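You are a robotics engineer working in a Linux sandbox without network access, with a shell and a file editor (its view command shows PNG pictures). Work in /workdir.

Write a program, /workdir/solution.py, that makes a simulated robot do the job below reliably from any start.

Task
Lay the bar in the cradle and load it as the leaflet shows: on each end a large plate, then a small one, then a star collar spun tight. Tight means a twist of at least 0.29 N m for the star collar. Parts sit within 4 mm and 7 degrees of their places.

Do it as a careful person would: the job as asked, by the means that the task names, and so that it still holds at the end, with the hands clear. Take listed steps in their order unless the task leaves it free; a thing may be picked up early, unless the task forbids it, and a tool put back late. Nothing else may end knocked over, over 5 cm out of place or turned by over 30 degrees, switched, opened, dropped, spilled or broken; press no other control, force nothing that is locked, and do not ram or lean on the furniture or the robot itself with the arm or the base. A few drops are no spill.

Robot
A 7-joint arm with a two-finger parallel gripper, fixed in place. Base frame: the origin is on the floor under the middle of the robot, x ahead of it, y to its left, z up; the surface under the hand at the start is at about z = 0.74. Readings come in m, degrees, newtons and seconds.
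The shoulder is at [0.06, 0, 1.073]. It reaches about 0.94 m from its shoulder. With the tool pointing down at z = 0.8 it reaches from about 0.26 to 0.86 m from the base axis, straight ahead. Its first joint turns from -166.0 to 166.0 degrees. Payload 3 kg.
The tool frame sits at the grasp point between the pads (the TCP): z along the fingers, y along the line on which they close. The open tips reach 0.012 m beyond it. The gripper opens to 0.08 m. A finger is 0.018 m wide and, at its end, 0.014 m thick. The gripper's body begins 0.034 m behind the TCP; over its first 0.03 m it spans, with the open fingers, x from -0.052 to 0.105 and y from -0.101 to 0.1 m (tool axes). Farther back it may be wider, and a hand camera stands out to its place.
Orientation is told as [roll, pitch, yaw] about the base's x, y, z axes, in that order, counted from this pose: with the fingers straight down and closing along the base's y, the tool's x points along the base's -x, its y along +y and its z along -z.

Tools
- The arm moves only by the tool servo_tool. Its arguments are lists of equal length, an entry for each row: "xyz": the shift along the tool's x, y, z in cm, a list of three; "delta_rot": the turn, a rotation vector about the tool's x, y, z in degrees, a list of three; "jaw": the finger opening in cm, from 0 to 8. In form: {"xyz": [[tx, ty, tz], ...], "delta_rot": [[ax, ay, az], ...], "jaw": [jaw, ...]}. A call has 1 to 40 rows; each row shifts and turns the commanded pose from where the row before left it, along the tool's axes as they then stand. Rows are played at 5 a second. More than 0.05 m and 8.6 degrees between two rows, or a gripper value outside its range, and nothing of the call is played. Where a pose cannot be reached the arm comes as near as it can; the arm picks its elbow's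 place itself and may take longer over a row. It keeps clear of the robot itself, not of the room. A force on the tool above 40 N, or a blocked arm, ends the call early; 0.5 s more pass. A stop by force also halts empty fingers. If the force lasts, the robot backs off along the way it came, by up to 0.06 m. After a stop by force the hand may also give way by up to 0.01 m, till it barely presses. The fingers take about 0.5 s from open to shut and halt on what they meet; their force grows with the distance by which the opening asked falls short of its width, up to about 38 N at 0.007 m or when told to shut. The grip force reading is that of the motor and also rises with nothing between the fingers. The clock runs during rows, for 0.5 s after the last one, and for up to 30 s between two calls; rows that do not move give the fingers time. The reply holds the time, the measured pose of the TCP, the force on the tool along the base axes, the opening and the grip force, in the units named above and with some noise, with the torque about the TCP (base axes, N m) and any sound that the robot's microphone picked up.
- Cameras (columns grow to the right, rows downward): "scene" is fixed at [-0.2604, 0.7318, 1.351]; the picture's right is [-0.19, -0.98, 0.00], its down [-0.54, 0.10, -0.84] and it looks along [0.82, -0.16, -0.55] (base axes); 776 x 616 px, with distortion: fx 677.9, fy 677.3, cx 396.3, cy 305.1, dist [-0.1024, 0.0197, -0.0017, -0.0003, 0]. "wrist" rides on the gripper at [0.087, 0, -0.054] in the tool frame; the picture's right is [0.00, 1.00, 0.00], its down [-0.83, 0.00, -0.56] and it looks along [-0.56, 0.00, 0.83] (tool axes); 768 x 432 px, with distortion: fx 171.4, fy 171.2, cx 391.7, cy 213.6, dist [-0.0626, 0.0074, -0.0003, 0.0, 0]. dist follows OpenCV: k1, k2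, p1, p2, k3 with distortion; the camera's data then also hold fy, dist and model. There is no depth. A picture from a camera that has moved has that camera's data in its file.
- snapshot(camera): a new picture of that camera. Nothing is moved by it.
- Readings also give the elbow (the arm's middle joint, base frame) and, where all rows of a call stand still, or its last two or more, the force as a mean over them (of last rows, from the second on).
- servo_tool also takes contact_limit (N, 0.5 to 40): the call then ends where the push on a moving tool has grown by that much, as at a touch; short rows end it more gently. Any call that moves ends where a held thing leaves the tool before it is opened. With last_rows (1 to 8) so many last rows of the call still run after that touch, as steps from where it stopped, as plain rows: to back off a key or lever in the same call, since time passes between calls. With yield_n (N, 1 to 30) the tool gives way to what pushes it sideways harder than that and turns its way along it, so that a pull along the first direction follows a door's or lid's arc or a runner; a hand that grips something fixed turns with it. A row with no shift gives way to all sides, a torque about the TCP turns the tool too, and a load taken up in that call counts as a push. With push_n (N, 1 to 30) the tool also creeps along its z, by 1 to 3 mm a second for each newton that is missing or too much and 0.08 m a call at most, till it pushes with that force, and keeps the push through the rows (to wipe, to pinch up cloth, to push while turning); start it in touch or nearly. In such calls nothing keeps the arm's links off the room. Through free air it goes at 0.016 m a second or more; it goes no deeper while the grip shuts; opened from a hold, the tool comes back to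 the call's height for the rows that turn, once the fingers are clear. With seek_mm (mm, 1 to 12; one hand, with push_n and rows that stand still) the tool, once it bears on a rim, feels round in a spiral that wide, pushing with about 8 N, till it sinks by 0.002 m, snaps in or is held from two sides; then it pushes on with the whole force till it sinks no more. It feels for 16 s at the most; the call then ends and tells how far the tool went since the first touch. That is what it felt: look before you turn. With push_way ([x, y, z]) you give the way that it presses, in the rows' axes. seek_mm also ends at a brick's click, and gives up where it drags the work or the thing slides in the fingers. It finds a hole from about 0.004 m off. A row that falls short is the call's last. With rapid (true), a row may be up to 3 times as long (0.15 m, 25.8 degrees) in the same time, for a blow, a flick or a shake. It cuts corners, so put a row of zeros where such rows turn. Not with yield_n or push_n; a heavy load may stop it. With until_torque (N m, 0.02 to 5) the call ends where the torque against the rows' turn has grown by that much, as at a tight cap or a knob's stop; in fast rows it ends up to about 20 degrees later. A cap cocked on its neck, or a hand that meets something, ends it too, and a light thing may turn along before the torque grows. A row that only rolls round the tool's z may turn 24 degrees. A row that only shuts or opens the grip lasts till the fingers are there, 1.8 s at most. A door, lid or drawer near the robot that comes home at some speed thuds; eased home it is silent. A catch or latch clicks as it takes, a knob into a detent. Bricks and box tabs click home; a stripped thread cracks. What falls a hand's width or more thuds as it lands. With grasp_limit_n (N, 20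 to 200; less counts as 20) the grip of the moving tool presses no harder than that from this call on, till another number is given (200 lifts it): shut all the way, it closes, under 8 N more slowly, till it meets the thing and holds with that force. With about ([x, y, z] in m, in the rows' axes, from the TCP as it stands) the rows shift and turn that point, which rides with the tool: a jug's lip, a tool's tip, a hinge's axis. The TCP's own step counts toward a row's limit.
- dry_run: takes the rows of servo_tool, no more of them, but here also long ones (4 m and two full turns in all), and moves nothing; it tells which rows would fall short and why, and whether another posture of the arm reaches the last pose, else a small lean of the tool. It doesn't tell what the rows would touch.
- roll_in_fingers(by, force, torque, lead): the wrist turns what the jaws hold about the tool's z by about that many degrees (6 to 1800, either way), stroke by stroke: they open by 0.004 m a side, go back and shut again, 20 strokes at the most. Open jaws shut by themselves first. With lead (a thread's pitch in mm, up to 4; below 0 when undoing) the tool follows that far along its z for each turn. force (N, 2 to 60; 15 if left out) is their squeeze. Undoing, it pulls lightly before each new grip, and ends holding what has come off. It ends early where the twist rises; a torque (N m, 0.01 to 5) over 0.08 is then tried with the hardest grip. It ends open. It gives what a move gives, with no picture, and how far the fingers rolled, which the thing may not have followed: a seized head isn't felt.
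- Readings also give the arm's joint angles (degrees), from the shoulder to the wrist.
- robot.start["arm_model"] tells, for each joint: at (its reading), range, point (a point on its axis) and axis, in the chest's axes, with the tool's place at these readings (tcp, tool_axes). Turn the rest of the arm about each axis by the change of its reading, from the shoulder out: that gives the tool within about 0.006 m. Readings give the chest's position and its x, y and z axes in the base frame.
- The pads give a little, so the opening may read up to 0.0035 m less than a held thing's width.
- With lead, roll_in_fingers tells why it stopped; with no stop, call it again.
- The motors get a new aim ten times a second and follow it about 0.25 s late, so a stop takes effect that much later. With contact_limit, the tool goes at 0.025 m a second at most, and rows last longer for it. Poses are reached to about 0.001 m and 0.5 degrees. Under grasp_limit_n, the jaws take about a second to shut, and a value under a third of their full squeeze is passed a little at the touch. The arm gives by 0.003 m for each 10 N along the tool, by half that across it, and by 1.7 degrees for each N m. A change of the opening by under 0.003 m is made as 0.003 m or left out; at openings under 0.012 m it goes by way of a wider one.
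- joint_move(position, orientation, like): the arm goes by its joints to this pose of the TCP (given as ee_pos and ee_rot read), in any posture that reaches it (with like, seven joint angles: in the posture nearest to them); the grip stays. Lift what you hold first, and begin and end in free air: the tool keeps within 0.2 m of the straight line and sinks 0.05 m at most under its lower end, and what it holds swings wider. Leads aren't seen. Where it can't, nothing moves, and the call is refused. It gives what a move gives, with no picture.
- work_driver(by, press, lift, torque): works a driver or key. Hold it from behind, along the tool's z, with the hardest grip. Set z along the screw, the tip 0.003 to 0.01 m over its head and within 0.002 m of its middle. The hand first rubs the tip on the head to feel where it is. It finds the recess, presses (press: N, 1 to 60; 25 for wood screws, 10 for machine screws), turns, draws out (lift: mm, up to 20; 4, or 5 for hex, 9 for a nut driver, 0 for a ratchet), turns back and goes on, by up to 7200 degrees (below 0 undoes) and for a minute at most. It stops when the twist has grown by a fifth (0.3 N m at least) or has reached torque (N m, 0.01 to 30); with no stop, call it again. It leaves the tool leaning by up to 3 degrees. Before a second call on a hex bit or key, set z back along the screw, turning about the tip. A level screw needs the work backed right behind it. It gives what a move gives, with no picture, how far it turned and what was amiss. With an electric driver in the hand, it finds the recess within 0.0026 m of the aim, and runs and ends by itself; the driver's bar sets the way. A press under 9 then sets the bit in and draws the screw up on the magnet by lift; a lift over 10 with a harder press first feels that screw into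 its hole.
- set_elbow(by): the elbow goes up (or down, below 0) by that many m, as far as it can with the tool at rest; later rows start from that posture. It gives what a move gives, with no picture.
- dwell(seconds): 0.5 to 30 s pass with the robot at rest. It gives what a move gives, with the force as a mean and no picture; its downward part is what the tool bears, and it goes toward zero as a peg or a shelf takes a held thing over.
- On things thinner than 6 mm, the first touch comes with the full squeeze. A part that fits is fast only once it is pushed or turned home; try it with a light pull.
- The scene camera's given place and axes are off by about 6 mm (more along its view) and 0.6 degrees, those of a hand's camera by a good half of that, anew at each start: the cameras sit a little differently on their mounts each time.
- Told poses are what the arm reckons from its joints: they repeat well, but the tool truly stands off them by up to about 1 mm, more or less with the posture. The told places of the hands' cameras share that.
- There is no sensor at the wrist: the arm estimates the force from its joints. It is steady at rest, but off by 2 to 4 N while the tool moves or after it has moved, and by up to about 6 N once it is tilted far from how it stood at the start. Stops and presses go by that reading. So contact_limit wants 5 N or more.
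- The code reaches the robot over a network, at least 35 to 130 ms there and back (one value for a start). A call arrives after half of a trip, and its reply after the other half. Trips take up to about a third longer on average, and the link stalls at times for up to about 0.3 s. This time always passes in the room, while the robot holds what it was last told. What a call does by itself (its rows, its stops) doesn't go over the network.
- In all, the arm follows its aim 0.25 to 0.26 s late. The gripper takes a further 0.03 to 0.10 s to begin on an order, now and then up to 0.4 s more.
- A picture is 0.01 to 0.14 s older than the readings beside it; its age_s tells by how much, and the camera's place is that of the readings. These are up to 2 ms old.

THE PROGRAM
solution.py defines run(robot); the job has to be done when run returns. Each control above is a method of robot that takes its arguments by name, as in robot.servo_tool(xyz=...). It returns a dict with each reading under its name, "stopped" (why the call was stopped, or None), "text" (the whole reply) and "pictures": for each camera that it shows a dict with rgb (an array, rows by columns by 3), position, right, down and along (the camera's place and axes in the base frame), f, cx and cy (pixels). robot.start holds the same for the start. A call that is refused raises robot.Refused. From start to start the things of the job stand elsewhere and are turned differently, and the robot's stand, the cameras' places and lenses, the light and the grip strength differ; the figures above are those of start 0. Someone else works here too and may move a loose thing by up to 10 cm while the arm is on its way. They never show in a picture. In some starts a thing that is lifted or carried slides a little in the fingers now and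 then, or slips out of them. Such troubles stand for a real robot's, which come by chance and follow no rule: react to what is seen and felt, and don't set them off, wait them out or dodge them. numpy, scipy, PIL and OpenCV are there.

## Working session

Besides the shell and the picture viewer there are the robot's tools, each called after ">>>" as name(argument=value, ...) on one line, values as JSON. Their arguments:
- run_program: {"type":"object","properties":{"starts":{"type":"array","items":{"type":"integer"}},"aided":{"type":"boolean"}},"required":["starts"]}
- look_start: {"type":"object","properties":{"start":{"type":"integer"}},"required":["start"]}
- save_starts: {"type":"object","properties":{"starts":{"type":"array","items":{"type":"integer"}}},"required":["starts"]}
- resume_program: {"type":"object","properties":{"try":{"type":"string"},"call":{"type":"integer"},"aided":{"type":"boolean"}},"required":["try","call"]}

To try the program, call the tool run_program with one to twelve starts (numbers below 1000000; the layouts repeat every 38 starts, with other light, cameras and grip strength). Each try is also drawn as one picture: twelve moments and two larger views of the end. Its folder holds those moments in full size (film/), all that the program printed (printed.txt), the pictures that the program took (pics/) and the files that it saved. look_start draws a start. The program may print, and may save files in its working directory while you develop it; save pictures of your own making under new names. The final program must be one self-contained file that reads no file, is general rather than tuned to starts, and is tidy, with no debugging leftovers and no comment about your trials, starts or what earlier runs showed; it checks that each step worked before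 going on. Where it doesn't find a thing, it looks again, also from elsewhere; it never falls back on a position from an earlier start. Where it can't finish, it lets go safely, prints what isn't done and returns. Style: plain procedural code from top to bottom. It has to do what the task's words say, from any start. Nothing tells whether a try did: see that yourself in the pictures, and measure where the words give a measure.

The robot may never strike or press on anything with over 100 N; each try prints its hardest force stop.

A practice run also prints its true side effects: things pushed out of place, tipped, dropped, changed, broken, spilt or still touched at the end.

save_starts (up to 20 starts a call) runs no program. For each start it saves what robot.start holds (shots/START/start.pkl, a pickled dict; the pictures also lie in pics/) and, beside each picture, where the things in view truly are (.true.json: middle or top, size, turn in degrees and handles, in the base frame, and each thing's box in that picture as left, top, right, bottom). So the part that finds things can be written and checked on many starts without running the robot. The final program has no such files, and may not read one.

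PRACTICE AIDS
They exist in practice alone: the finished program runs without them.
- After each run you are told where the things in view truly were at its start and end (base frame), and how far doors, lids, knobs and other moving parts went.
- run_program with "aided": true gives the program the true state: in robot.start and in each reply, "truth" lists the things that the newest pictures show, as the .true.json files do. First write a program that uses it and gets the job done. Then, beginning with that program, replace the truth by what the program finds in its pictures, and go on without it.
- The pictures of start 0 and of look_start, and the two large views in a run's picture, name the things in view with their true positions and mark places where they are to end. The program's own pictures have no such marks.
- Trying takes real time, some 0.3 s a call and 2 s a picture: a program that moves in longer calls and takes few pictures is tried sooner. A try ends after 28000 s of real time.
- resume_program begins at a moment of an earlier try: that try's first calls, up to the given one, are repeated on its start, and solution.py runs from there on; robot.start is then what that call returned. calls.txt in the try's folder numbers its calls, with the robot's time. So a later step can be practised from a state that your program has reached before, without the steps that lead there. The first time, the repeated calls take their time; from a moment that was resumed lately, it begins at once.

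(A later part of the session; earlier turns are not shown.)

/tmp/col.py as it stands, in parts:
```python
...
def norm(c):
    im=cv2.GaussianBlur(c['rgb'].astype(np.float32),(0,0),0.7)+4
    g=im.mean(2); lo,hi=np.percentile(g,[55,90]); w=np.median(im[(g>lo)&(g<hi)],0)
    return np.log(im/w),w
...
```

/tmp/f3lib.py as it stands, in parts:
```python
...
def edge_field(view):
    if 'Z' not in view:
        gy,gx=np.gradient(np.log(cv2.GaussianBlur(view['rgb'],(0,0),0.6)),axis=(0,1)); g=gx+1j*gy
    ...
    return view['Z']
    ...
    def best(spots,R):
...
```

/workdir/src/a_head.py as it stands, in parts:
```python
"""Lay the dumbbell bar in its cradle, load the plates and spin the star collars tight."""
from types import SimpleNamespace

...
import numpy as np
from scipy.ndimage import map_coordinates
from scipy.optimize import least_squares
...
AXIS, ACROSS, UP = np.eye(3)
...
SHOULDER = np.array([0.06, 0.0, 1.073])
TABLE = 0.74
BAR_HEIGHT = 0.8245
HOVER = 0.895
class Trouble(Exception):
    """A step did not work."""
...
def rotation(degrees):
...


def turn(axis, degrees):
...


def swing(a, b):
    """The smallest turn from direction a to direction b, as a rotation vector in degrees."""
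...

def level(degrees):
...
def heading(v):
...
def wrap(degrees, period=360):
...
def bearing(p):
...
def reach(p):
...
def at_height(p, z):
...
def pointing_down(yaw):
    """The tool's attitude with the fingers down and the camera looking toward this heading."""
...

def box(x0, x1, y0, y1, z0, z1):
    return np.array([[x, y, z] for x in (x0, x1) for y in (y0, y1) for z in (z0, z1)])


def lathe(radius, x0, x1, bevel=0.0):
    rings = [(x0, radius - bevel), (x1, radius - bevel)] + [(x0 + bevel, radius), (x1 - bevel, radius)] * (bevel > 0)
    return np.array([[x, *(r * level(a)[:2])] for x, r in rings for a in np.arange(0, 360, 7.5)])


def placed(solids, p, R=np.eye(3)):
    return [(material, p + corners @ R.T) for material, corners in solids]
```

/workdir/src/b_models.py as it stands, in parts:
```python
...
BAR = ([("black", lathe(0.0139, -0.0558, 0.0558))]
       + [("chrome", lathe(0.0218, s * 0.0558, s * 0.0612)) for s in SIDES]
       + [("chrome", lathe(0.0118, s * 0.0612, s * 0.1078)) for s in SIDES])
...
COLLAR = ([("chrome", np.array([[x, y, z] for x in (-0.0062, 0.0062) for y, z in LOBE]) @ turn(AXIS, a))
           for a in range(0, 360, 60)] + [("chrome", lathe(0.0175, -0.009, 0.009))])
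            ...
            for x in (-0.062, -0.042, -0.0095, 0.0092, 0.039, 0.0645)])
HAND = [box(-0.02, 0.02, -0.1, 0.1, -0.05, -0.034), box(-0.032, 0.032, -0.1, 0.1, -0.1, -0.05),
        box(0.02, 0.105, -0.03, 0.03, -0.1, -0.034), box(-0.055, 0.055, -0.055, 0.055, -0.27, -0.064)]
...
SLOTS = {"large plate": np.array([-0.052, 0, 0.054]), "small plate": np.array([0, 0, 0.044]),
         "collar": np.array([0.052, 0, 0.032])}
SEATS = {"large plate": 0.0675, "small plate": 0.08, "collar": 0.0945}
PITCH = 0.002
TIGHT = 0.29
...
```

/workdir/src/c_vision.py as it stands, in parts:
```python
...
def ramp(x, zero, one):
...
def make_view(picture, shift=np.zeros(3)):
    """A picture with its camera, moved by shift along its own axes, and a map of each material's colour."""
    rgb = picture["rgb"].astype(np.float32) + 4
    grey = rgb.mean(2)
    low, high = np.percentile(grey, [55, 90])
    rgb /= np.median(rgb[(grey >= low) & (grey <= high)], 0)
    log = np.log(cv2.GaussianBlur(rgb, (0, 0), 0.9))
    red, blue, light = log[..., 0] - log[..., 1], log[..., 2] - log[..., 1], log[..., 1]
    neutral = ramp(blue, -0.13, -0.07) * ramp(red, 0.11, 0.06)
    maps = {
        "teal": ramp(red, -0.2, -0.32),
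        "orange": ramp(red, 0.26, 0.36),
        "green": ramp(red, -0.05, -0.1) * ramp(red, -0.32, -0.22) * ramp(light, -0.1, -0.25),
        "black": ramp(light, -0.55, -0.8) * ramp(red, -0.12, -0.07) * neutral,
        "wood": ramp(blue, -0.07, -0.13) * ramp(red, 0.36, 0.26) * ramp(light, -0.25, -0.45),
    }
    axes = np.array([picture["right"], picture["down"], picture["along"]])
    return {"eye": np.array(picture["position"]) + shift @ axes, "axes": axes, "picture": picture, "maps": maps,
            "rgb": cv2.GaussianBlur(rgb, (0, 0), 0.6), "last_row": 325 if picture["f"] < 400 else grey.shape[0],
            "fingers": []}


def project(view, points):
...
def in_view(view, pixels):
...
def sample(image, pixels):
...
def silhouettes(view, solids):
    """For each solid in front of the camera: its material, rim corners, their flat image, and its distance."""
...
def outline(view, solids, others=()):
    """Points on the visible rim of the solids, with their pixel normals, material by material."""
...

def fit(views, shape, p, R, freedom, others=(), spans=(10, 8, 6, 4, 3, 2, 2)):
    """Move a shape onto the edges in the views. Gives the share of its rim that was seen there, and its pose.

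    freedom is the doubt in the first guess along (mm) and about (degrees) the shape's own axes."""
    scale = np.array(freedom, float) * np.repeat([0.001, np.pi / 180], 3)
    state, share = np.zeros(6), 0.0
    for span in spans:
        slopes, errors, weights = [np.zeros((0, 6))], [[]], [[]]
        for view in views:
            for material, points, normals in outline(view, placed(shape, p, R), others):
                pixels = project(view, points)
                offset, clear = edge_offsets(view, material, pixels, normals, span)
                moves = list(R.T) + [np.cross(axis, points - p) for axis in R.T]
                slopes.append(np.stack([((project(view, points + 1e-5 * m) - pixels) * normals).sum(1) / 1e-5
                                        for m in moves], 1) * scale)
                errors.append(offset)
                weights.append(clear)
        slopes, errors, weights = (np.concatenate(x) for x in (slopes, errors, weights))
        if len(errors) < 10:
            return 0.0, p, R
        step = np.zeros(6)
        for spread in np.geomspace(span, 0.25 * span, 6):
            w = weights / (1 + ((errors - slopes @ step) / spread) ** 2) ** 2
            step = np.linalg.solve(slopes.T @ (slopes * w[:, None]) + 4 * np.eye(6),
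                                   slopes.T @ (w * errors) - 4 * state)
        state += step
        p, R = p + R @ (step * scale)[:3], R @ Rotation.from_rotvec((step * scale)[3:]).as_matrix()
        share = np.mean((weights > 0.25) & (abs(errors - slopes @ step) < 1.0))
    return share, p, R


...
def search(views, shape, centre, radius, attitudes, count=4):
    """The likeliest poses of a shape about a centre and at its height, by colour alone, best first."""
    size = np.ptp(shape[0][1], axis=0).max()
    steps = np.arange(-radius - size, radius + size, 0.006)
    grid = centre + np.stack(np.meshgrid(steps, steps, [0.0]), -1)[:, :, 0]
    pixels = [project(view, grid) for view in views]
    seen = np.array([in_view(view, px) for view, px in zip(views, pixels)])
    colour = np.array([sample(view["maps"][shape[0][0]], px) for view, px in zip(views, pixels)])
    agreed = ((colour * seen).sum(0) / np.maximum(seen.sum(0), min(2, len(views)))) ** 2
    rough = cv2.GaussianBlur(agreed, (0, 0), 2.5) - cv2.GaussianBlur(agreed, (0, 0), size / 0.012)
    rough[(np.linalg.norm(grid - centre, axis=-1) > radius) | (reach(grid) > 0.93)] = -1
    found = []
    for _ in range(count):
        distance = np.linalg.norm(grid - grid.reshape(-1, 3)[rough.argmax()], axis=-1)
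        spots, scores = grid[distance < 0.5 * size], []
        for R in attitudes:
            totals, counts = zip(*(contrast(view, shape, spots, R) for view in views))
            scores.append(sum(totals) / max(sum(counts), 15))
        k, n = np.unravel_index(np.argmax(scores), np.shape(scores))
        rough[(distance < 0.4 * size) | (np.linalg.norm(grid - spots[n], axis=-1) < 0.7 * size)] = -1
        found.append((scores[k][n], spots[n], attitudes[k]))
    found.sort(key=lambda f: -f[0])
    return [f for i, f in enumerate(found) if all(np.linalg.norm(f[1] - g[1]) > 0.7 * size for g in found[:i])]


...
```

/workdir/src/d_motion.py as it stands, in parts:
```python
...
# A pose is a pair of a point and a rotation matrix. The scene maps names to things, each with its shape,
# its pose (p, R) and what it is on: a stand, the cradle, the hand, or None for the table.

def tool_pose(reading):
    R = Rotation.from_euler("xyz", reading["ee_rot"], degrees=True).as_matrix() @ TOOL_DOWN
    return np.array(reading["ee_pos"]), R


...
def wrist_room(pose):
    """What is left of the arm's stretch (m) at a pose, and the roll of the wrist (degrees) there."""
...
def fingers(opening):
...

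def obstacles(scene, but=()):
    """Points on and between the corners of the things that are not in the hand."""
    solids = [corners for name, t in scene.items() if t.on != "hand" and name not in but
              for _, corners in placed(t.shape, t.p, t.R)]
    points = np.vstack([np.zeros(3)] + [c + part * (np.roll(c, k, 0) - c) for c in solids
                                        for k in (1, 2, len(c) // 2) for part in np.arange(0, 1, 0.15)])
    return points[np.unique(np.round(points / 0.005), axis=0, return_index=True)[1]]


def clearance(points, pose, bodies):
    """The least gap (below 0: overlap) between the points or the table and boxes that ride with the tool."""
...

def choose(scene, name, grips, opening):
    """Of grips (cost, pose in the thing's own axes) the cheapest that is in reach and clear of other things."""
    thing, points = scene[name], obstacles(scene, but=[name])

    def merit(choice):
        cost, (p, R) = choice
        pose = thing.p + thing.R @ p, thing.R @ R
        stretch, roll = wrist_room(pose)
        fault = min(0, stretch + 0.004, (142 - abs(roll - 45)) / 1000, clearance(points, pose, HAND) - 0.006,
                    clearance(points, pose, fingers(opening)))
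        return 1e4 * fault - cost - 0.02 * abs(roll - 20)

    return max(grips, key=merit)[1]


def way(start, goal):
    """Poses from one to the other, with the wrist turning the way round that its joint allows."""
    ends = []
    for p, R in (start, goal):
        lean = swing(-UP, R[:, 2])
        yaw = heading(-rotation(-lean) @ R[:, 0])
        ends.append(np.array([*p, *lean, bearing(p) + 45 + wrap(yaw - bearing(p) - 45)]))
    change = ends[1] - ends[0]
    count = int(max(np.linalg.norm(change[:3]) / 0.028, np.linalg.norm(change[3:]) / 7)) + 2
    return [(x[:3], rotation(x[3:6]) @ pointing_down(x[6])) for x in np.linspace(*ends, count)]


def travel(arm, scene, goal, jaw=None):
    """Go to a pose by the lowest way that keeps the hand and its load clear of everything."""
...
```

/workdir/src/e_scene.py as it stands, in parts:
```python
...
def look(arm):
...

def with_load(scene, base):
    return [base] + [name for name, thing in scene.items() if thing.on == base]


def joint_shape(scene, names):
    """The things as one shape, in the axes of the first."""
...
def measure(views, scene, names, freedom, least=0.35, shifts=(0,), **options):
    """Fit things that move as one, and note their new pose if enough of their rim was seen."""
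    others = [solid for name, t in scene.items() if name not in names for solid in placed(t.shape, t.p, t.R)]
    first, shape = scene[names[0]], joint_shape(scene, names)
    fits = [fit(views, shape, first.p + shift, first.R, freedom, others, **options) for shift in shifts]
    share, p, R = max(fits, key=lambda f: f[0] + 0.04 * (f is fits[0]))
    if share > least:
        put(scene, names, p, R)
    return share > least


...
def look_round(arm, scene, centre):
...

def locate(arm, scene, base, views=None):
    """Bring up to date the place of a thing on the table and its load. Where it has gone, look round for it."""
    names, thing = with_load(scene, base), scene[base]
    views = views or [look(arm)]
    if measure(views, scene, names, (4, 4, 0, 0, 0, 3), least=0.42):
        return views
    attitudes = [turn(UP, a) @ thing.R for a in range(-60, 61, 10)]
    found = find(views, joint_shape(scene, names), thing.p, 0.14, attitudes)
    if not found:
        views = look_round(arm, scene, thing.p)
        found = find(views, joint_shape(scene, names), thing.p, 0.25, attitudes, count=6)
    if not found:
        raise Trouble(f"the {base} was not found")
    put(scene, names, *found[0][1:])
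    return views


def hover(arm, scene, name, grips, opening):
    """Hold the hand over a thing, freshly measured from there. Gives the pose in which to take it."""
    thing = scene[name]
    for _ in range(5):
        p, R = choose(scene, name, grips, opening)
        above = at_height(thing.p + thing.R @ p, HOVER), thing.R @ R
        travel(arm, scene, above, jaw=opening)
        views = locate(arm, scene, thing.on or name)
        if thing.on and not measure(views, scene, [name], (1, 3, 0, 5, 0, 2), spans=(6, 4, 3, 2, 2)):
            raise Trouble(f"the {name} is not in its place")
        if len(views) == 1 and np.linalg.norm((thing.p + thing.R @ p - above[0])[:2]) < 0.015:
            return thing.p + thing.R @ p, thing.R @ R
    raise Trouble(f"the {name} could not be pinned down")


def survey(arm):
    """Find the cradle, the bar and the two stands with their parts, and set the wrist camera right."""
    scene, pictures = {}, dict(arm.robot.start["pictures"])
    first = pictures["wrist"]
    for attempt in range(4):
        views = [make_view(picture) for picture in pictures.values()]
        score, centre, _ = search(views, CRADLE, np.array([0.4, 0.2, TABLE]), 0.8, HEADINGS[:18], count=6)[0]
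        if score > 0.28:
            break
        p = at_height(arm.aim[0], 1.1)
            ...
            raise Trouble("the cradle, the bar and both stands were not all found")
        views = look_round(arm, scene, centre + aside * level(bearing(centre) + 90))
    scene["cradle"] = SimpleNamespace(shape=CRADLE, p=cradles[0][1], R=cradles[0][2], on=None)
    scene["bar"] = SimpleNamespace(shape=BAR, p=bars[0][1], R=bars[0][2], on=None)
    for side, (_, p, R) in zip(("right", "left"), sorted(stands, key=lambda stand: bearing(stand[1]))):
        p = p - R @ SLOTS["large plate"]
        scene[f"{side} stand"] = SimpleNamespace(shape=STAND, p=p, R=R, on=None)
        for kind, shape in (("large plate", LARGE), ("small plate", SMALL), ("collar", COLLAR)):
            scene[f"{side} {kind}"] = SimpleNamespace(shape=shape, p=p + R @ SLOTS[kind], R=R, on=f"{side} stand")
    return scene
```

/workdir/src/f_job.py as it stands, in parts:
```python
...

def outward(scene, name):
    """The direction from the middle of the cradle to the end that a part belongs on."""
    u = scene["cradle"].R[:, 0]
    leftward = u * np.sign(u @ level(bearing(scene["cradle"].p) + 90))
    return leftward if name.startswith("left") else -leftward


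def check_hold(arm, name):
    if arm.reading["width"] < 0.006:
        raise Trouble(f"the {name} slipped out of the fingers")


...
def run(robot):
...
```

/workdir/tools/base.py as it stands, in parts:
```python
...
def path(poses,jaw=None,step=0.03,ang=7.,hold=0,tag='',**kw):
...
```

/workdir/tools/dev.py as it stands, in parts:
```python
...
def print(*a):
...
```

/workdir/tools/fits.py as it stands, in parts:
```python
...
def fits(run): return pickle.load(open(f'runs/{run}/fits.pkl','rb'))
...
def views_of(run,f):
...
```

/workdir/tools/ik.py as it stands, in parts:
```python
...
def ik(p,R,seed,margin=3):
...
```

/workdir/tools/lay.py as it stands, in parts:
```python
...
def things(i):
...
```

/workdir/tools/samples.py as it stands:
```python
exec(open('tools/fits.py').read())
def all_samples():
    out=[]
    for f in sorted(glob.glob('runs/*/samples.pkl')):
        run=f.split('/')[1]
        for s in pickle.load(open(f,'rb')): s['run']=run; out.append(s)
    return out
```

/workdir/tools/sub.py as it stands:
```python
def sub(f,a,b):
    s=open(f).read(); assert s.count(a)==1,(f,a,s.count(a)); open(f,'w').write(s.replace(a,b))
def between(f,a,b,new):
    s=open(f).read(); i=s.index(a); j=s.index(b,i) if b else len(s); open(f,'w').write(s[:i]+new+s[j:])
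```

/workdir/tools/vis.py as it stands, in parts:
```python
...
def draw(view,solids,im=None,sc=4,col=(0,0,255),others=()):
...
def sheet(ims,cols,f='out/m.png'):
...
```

```bash
cd /workdir && cat > /tmp/k1.py <<'E'
import sys; sys.path.insert(0,'tools')
from park import *
from ik import ik,fk
def follow(poses,q):
    for p,R in poses: e,q=ik(p,R,q)
    return e,q
def seed(p,yaw):
    return ik(p,pointing_down(yaw),np.array([bearing(p),40,0,90,0,50,bearing(p)-yaw]))[1]
print('set-down')
for r in (0.5,0.6,0.7,0.8):
    row=[]
    for h in (-90,-60,-30,0,30,60,90):
        p=at_height(SHOULDER+r*level(45),0.786); yaw=45+h+180   # camera side toward heading h
        # tool z points toward heading 45+h, camera up
        R=turn(UP,yaw)@turn(ACROSS,77)@pointing_down(0)
        assert R[2,0]>0.9 and abs(wrap(heading(R[:,2])-45-h))<1
        q0=seed(at_height(p,0.9),45); e,q=follow(way((at_height(p,0.9),pointing_down(45)),(p,R)),q0)
        row.append('%d:e%.0f q6 %.0f rm %.0f/%.0f'%(h,e,q[5],1e3*wrist_room((p,R))[0],wrist_room((p,R))[1]))
    print(r,' | '.join(row))
E
python /tmp/k1.py
```

```text
set-down
0.5 -90:e0 q6 83 rm 203/61 | -60:e0 q6 69 rm 296/63 | -30:e0 q6 66 rm 351/54 | 0:e85 q6 -30 rm 354/-0 | 30:e28 q6 -30 rm 351/-54 | 60:e0 q6 69 rm 296/-63 | 90:e0 q6 83 rm 203/-61
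0.6 -90:e0 q6 82 rm 117/65 | -60:e0 q6 59 rm 212/68 | -30:e0 q6 -29 rm 265/62 | 0:e79 q6 -30 rm 262/0 | 30:e16 q6 -30 rm 265/-62 | 60:e0 q6 59 rm 212/-68 | 90:e0 q6 82 rm 117/-65
0.7 -90:e0 q6 87 rm 27/68 | -60:e0 q6 54 rm 123/72 | -30:e0 q6 -26 rm 174/68 | 0:e65 q6 -30 rm 167/-0 | 30:e0 q6 -30 rm 174/-68 | 60:e0 q6 54 rm 123/-72 | 90:e0 q6 87 rm 27/-68
0.8 -90:e34 q6 80 rm -65/71 | -60:e0 q6 54 rm 31/75 | -30:e0 q6 9 rm 81/73 | 0:e39 q6 -30 rm 71/0 | 30:e11 q6 -30 rm 81/-73 | 60:e0 q6 54 rm 31/-75 | 90:e34 q6 80 rm -65/-71
```

```bash
cd /workdir && cat > /tmp/l1.py <<'E'
exec(open('/tmp/f3lib.py').read())
import time
LEAFLET=[("paper",np.array([[x,y+d,z] for x in (-0.21,0.21) for y,z in ((-0.0965,0.005),(0.0905,0.262)) for d in (0,0.003)]))]
def agreement(view,shape,spots,R):
    middle=spots.mean(0)
    rims=outline(view,placed(shape,middle,R))
    if not rims: return 0*spots[:,0],0
    points,normals=(np.concatenate(x) for x in list(zip(*rims))[1:])
    px=project(view,spots[:,None]+points-middle); ok=in_view(view,px); px=np.round(px).astype(int)*ok[...,None]
    return ((edge_field(view)[px[...,1],px[...,0]]*ok)@(normals@[1,-1j])**2).real,len(points)
S=all_samples(); ims=[]
for i in (0,1,7,9,10,14,15,22,27,28,29,30):
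    s=S[i]; t0=time.time(); V=views_of(s['run'],s['far']); n=int(s['run'].split('start')[1])
    F=fits(s['run']); T=[t for f in F for t in (f['truth']['things'] if isinstance(f['truth'],dict) else f['truth']) if 'leaflet' in t['name']][0]
    c0=pickle.loads(F[0]['before'])['cradle'].p; best=[]
    for h in np.arange(-65,-24,2.):
        R=turn(UP,h)
        for x0 in np.arange(-0.2,0.21,0.08):
            spots=c0+np.stack(np.meshgrid(x0+np.arange(-0.04,0.04,0.004),np.arange(0.16,0.26,0.003),[0.]),-1).reshape(-1,3)@R.T
            A,N=zip(*(agreement(v,LEAFLET,spots,R) for v in V)); z=sum(A)/(sum(N)+100); best.append((z.max(),spots[z.argmax()],R))
    z,p,R=max(best,key=lambda f:f[0]); print(i,'%.2f'%z,np.round(1e3*(p-T['centre'])@R)[:2],heading(R[:,0]).round()-T['yaw'],'%.0fs'%(time.time()-t0))
    ims.append(cv2.resize(draw(V[1],placed(LEAFLET,p,R),sc=1)[0][:330,130:650],None,fx=0.66,fy=0.66))
sheet(ims,3,'out/a.png')
E
python /tmp/l1.py
```

```text
0 0.46 [ 2. -3.] 1.0 2s
1 0.40 [ 2. -2.] -1.0 2s
7 0.45 [-4. -4.] 2.0 2s
9 0.46 [-4. -4.] 2.0 1s
10 0.39 [-4.  2.] 2.0 2s
14 0.42 [1. 1.] -1.0 2s
15 0.39 [-2. -2.] 1.0 2s
22 0.38 [3. 8.] -7.0 2s
27 0.46 [ 0. -1.] 0.0 2s
28 0.42 [ 0. -1.] 0.0 2s
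29 0.45 [ 4. -6.] 0.0 2s
30 0.40 [-1. -9.] 1.0 2s
```

```bash
cd /workdir && cp -r src /tmp/src_036 && cat > /tmp/e.py <<'E'
exec(open('tools/sub.py').read())
A,B,C,D,E_,F='src/a_head.py','src/b_models.py','src/c_vision.py','src/d_motion.py','src/e_scene.py','src/f_job.py'
sub(A,'from scipy.ndimage import map_coordinates','from scipy.ndimage import gaussian_filter, map_coordinates')
between(A,'def box(','def lathe(','''def lattice(xs, ys, zs):
    return np.stack(np.meshgrid(xs, ys, zs, indexing="ij"), -1).reshape(-1, 3)


def box(x0, x1, y0, y1, z0, z1):
    return lattice((x0, x1), (y0, y1), (z0, z1))


''')
sub(A,'''def placed(solids''','''def corners_of(shape):
    return np.vstack([corners for _, corners in shape])


def placed(solids''')
sub(B,'HAND = [','''LEAFLET = [("paper", lattice(np.linspace(-0.21, 0.21, 15), np.linspace(0.006, 0.32, 12), [0]) @ turn(AXIS, -54))]
HAND = [''')
# vision
sub(C,'''    axes = np.array([picture["right"], picture["down"], picture["along"]])
''','''    down, right = np.gradient(log, axis=(0, 1))
    slope = right + 1j * down
    plain = slope[..., 1] * cv2.erode(neutral * ramp(red, -0.11, -0.06), np.ones((3, 3)))
    busy = gaussian_filter(abs(plain) ** 2, 4) - abs(gaussian_filter(plain ** 2, 4))
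    axes = np.array([picture["right"], picture["down"], picture["along"]])
''')
sub(C,'''            "fingers": []}''','''            "edges": (slope ** 2).mean(2) / ((abs(slope) ** 2).mean(2) + 0.015 ** 2),
            "glints": ramp(np.sqrt(abs(busy)), 0.006, 0.042), "fingers": []}''')
sub(C,'''    """A picture with its camera, moved by shift along its own axes, and a map of each material's colour."""''',
'''    """A picture with its camera, moved by shift along its own axes, and maps: of each material's colour,
    of the edges (complex, their direction doubled) and of the grey glints by which chrome shows."""''')
sub(C,'def fit(views, shape, p, R, freedom, others=(), spans=(10, 8, 6, 4, 3, 2, 2)):','def fit(views, shape, p, R, freedom, others=(), spans=(10, 8, 6, 4, 3, 2, 2), axes=None):')
sub(C,'''about (degrees) the shape's own axes."""''','''about (degrees) the axes, by default its own."""''')
sub(C,'''    for span in spans:
        slopes,''','''    for span in spans:
        frame = R if axes is None else axes
        slopes,''')
sub(C,'moves = list(R.T) + [np.cross(axis, points - p) for axis in R.T]','moves = list(frame.T) + [np.cross(axis, points - p) for axis in frame.T]')
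sub(C,'p, R = p + R @ (step * scale)[:3], R @ Rotation.from_rotvec((step * scale)[3:]).as_matrix()','p, R = p + frame @ (step * scale)[:3], Rotation.from_rotvec(frame @ (step * scale)[3:]).as_matrix() @ R')
sub(C,'colour = np.array([sample(view["maps"][shape[0][0]], px) for view, px in zip(views, pixels)])','colour = np.array([sample(view["maps"].get(shape[0][0], view["glints"]), px) for view, px in zip(views, pixels)])')
open(C,'a').write('''

def best_match(views, shape, spots, R):
    """The spot at which a shape's rim and bore lie most along the edges in the views: the score and the pose."""
    middle, total, count = spots.mean(0), np.zeros(len(spots)), 20 * len(views)
    for view in views:
        face = corners_of(shape)[:, 0].max() * np.sign((view["eye"] - middle) @ R[:, 0])
        bore = [("bore", lathe(BORE, face, face))] * int(abs(face) < 0.01)
        for _, points, normals in outline(view, placed(shape, middle, R)) + outline(view, placed(bore, middle, R)):
            pixels = project(view, spots[:, None] + points - middle)
            seen = in_view(view, pixels)
            columns, rows = np.moveaxis(np.round(pixels).astype(int) * seen[..., None], -1, 0)
            total += ((view["edges"][rows, columns] * seen) @ (normals @ [1, -1j]) ** 2).real
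            count += len(points)
    return total.max() / count, spots[total.argmax()], R


def any_pose(views, shape, place, others, seeds):
    """How a fallen shape lies or leans about a place, unless one of the seeds (spots, attitude) does better."""
    corners = corners_of(shape)
    if shape is BAR:
        attitudes = [turn(UP, a) @ turn(ACROSS, tilt) for tilt in (0, 6, 15) for a in range(0, 360, 8)]
    else:
        attitudes = [turn(UP, a) @ turn(ACROSS, tilt) for tilt, step in ((90, 360), (70, 60), (45, 30), (22, 24), (0, 20))
                     for a in range(0, 360 if tilt else 180, step)]
    steps, fine = np.arange(-0.016, 0.017, 0.002), np.arange(-2, 3) * 0.0012
    seeds = seeds + [(at_height(place, TABLE + lift - (corners @ R[2]).min()) + lattice(steps, steps, [0]), R)
                     for R in attitudes for lift in (0.001, 0.009, 0.02)]
    found = [best_match(views, shape, spots, R @ turn(AXIS, a))
             for spots, R in seeds for a in ((0, 20, 40) if shape is COLLAR else (0,))]
    for keep, size in ((10, 9), (5, 5), (3, 5)):
        found = [max((best_match(views, shape, p + lattice(fine, fine, fine), R @ rotation(size * axis))
                      for axis in (0 * UP, *np.eye(3), *-np.eye(3))), key=lambda f: f[0])
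                 for _, p, R in sorted(found, key=lambda f: -f[0])[:keep]]
    found = [fit(views, shape, p, R, (3, 3, 3, 6, 6, 6), others, spans=(3, 3, 2, 2)) for _, p, R in found]
    return max((best_match(views, shape, p[None], R) for _, p, R in found), key=lambda f: f[0])
''')
sub(B,'PITCH = 0.002','BORE = 0.0128\nPITCH = 0.002')
# motion
between(D,'def choose(','def way(','''def choose(scene, name, grips):
    """The cheapest of the grips that is in reach and clear of other things."""
    thing, points = scene[name], obstacles(scene, but=[name])

    def merit(choice):
        pose = thing.p + thing.R @ choice.p, thing.R @ choice.R
        stretch, roll = wrist_room(pose)
        fault = min(0, stretch + 0.004, (142 - abs(roll - 45)) / 1000, clearance(points, pose, HAND) - 0.006,
                    clearance(points, pose, fingers(choice.opening)))
        return 1e4 * fault - choice.cost - 0.02 * abs(roll - 20)

    return max(grips, key=merit)


''')
sub(D,'def tool_pose(','''# A grip is a pose of the tool in a thing's own axes, with its cost, the opening on the way in, the width
# when shut, and whether a part can go on the bar in it.
Grip = namedtuple("Grip", "cost p R opening width direct", defaults=(0, True))


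def tool_pose(''')
sub(D,'''None for the table.

# A grip''','''None for the table.
# A grip''')
sub(A,'from types import','from collections import namedtuple\nfrom types import')
# scene
sub(E_,'''    others = [solid for name, t in scene.items() if name not in names for solid in placed(t.shape, t.p, t.R)]
    first, shape =''','''    first, shape, others =''')
sub(E_,'scene[names[0]], joint_shape(scene, names)\n','scene[names[0]], joint_shape(scene, names), solids_of(scene, but=[*names, "leaflet"])\n')
sub(D,'''def obstacles(scene, but=()):
    """Points on and between the corners of the things that are not in the hand."""
    solids = [corners for name, t in scene.items() if t.on != "hand" and name not in but
              for _, corners in placed(t.shape, t.p, t.R)]
    points = np.vstack([np.zeros(3)] + [c + part * (np.roll(c, k, 0) - c) for c in solids
''','''def solids_of(scene, but=()):
    return [solid for name, t in scene.items() if name not in but for solid in placed(t.shape, t.p, t.R)]


def obstacles(scene, but=()):
    """Points on and between the corners of the things that are not in the hand."""
    solids = solids_of(scene, [*but, *with_load(scene, "hand")])
    points = np.vstack([np.zeros(3)] + [c + part * (np.roll(c, k, 0) - c) for _, c in solids
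''')
sub(E_,'''def with_load(scene, base):
    return [base] + [name for name, thing in scene.items() if thing.on == base]


''','')
sub(D,'def solids_of(','''def with_load(scene, base):
    return [base] + [name for name, thing in scene.items() if thing.on == base]


def solids_of(''')
sub(E_,'(4, 4, 0, 0, 0, 3), least=0.42)','(4, 4, 0, 0, 0, 3), least=0.42, axes=np.eye(3))')
between(E_,'def hover(','def survey(','''def hover(arm, scene, name, grips):
    """Hold the hand over a thing, freshly measured from there. Gives the grip and the pose in which to take it."""
    thing = scene[name]
    for _ in range(5):
        choice = choose(scene, name, grips)
        above = at_height(thing.p + thing.R @ choice.p, HOVER), thing.R @ choice.R
        travel(arm, scene, above, jaw=choice.opening)
        views = locate(arm, scene, thing.on or name)
        if thing.on and not measure(views, scene, [name], (1, 3, 0, 5, 0, 2), spans=(6, 4, 3, 2, 2)):
            raise Trouble(f"the {name} is not in its place")
        if len(views) == 1 and np.linalg.norm((thing.p + thing.R @ choice.p - above[0])[:2]) < 0.015:
            return choice, (thing.p + thing.R @ choice.p, thing.R @ choice.R)
    raise Trouble(f"the {name} could not be pinned down")


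def outward(scene, name):
    """The direction from the middle of the cradle to the end that a part belongs on."""
    u = scene["cradle"].R[:, 0]
    leftward = u * np.sign(u @ level(bearing(scene["cradle"].p) + 90))
    return leftward if name.startswith("left") else -leftward


def likely_places(views, scene, shape, centre, radius):
    """Places about a centre where a shape's material shows and no known thing accounts for it, best first."""
    material, steps = shape[0][0], np.arange(-radius - 0.1, radius + 0.1, 0.004)
    grid = at_height(centre, 0.762) + lattice(steps, steps, [0])
    known = [solid for solid in solids_of(scene) if solid[0] in (material, "black")]
    votes, seen = 0, 0
    for view in views:
        free = np.ones_like(view["glints"], np.float32)
        for _, rim, _, _ in silhouettes(view, known + view["fingers"]):
            if (project(view, rim) != -1).all():
                cv2.fillConvexPoly(free, project(view, rim).astype(np.int32), 0)
        pixels = project(view, grid)
        weight = in_view(view, pixels) * sample(cv2.erode(free, np.ones((7, 7))), pixels)
        votes += weight * np.sqrt(sample(view["maps"].get(material, view["glints"]), pixels))
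        seen += weight
    x, y, _ = ((grid - scene["leaflet"].p) @ scene["leaflet"].R).T
    agreed = ((votes / np.maximum(seen, 2)) ** 4 * ((abs(x) > 0.22) | (y < 0))).reshape(len(steps), -1)
    size = np.ptp(corners_of([solid for solid in shape if solid[0] == material]), axis=0).max()
    distance = np.linalg.norm((grid - centre)[:, :2], axis=1)
    score = (gaussian_filter(agreed, size / 0.016) - gaussian_filter(agreed, size / 0.004)).ravel()
    score *= np.exp(-distance / 0.4) * (distance < radius) * (reach(grid) < 0.95)
    places = []
    while score.max() > 0.04 and len(places) < 3:
        places.append(grid[score.argmax()])
        score[np.linalg.norm(grid - places[-1], axis=1) < size] = 0
    return places


def note_pose(scene, name, p, R):
    """Note how a thing was found: on the bar, back in its slot, or loose."""
    thing, (side, _, kind) = scene[name], name.partition(" ")
    R = R @ turn(UP, 180 * (R[2, 0] < 0))
    R = max((R @ turn(AXIS, a) for a in range(0, 360, 60 if thing.shape is COLLAR else 3)), key=lambda R: R[2, 2])
    thing.p, thing.R, thing.on = p, R, None
    if kind:
        bar, stand, axis = scene["bar"], scene[f"{side} stand"], R[:, 0]
        for base, centre in (("cradle", bar.p + (p - bar.p) @ bar.R[:, 0] * bar.R[:, 0]),
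                             (f"{side} stand", stand.p + stand.R @ SLOTS[kind])):
            u = scene[base].R[:, 0] * np.sign(scene[base].R[:, 0] @ axis)
            if np.linalg.norm(p - centre) < 0.005 and u @ axis > 0.97:
                thing.p, thing.R, thing.on = centre, rotation(swing(axis, u)) @ R, base
        half = corners_of(thing.shape)[:, 0].max()
        if axis @ UP > 0.98 and p[2] < TABLE + half + 0.003:
            thing.p, thing.R = at_height(p, TABLE + half), rotation(swing(axis, UP)) @ R


def find_again(arm, scene, name):
    """Search about its last known place for a thing that has fallen or gone astray."""
    thing, cradle = scene[name], scene["cradle"]
    rest = {other: scene[other] for other in scene if other != name}
    seats = at_height(cradle.p, BAR_HEIGHT) + np.outer(np.arange(-0.02, 0.021, 0.002) + 0.09 * (name != "bar"),
                                                       outward(scene, name))
    for aside in (0, 0.2, -0.2):
        views = look_round(arm, rest, thing.p + aside * level(bearing(thing.p) + 90))
        places = likely_places(views, rest, thing.shape, thing.p, 0.35)
        for place in [seats[10]] * int(np.linalg.norm(seats[10] - thing.p) < 0.06) + places:
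            views = look_closely(arm, rest, place)
            place = (likely_places(views, rest, thing.shape, place, 0.04) + [place])[0]
            score, p, R = any_pose(views, thing.shape, place, solids_of(rest, but=["leaflet"]), [(seats, cradle.R)])
            if score > 0.42:
                return note_pose(scene, name, p, R)
    raise Trouble(f"the {name} was not found")


def find_leaflet(views, scene):
    """The leaflet stands behind the cradle. Its room is how far before it the table is known to reach."""
    across = heading(scene["right stand"].p - scene["left stand"].p)
    spots = [lattice(np.arange(x, x + 0.08, 0.005), np.arange(0.06, 0.17, 0.004), [0])
             for x in np.arange(-0.24, 0.2, 0.08)]
    attitudes = [turn(UP, across + a) for a in range(-20, 21, 2)]
    _, p, R = max((best_match(views, LEAFLET, scene["cradle"].p + part @ R.T, R) for R in attitudes for part in spots),
                  key=lambda f: f[0])
    return SimpleNamespace(shape=LEAFLET, p=p, R=R, on=None, room=(p - scene["bar"].p) @ R[:, 1])


''')
sub(E_,'def locate(','''def look_closely(arm, scene, place):
    az, views = bearing(place), []
    for yaw in (-80, 0, 80):
        travel(arm, scene, (at_height(SHOULDER + level(az) * min(reach(place), 0.78), 0.9), pointing_down(az + yaw)))
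        views.append(look(arm))
    return views


def locate(''')
sub(E_,'''on=f"{side} stand")
    return scene''','''on=f"{side} stand")
    scene["leaflet"] = find_leaflet(views, scene)
    return scene''')
sub(E_,'"""Find the cradle, the bar and the two stands with their parts, and set the wrist camera right."""','"""Find the cradle, the bar, the two stands with their parts and the leaflet, and set the wrist camera right."""')
between(F,'def outward(','def check_hold','')
E
python /tmp/e.py && ./build.sh && cat > /tmp/l2.py <<'E'
exec(open('tools/fits.py').read())
import time,re
from multiprocessing import Pool
seen={}
for r in sorted(glob.glob('runs/03[2-6]_start*')):
    if os.path.exists(r+'/fits.pkl'): seen[int(r.split('start')[1])]=r[5:]
def job(run):
    F=fits(run)
    T=[t for f in F for t in ((f['truth']['things'] if isinstance(f['truth'],dict) else f['truth']) or []) if 'leaflet' in t['name']]
    if not T: return run+' no truth'
    sc=pickle.loads(F[0]['before']); t0=time.time()
    V=views_of(run,dict(calls=[2,4,6],fingers=[[]]*3,shift=F[0]['shift']))
    l=find_leaflet(V,sc); z=best_match(V,LEAFLET,l.p[None],l.R)[0]
    return '%s %.2f %s %.0f room %.2f foot %.3f %.0fs'%(run[4:],z,np.round(1e3*((l.p-T[0]['centre'])@l.R+[0,0.1,0]))[:2],heading(l.R[:,0])-T[0]['yaw'],l.room,(l.p-sc['cradle'].p)@l.R[:,1],time.time()-t0)
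with Pool(2) as P:
    for r in P.imap(job,[seen[k] for k in sorted(seen)]): print(r)
E
OMP_NUM_THREADS=1 OPENBLAS_NUM_THREADS=1 python /tmp/l2.py
```

```text
1049 solution.py
start0 0.47 [ 3. -6.] 0 room 0.25 foot 0.108 2s
start1 0.46 [5. 0.] -1 room 0.27 foot 0.112 2s
033_start2 no truth
start3 0.44 [ 1. -2.] 1 room 0.29 foot 0.116 2s
start4 0.44 [-1.  0.] 0 room 0.28 foot 0.112 2s
start5 0.47 [3. 0.] 0 room 0.28 foot 0.112 2s
start6 0.46 [4. 1.] -0 room 0.27 foot 0.104 2s
start7 0.43 [ -0. -10.] -3 room 0.26 foot 0.088 2s
start8 0.38 [-1. -4.] -1 room 0.25 foot 0.120 2s
start9 0.47 [ 3. -4.] 1 room 0.26 foot 0.104 2s
start10 0.46 [ 3. -3.] 1 room 0.26 foot 0.104 2s
start11 0.44 [-2. -2.] 1 room 0.23 foot 0.104 2s
start12 0.44 [ 1. -4.] -1 room 0.27 foot 0.112 3s
start13 0.40 [-6. -6.] -1 room 0.25 foot 0.124 2s
start14 0.55 [-2. -4.] 1 room 0.29 foot 0.136 2s
start15 0.47 [ 2. -7.] -2 room 0.26 foot 0.100 2s
start16 0.47 [ 5. -1.] 1 room 0.28 foot 0.120 2s
start17 0.46 [-1. -4.] -0 room 0.29 foot 0.100 2s
start18 0.42 [ 3. -0.] -1 room 0.26 foot 0.096 3s
start19 0.43 [-3. -9.] -5 room 0.21 foot 0.092 2s
start20 0.44 [-1. -8.] 2 room 0.26 foot 0.088 2s
start21 0.47 [ 0. -3.] 0 room 0.26 foot 0.124 2s
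033_start23 no truth
start26 0.44 [ 4. -0.] 0 room 0.26 foot 0.120 2s
start30 0.46 [-1. -3.] 2 room 0.26 foot 0.124 2s
start31 0.42 [-2. -2.] 1 room 0.27 foot 0.104 2s
start35 0.49 [  2. -10.] -2 room 0.15 foot 0.084 3s
start37 0.40 [-1. -0.] 2 room 0.24 foot 0.108 2s
```

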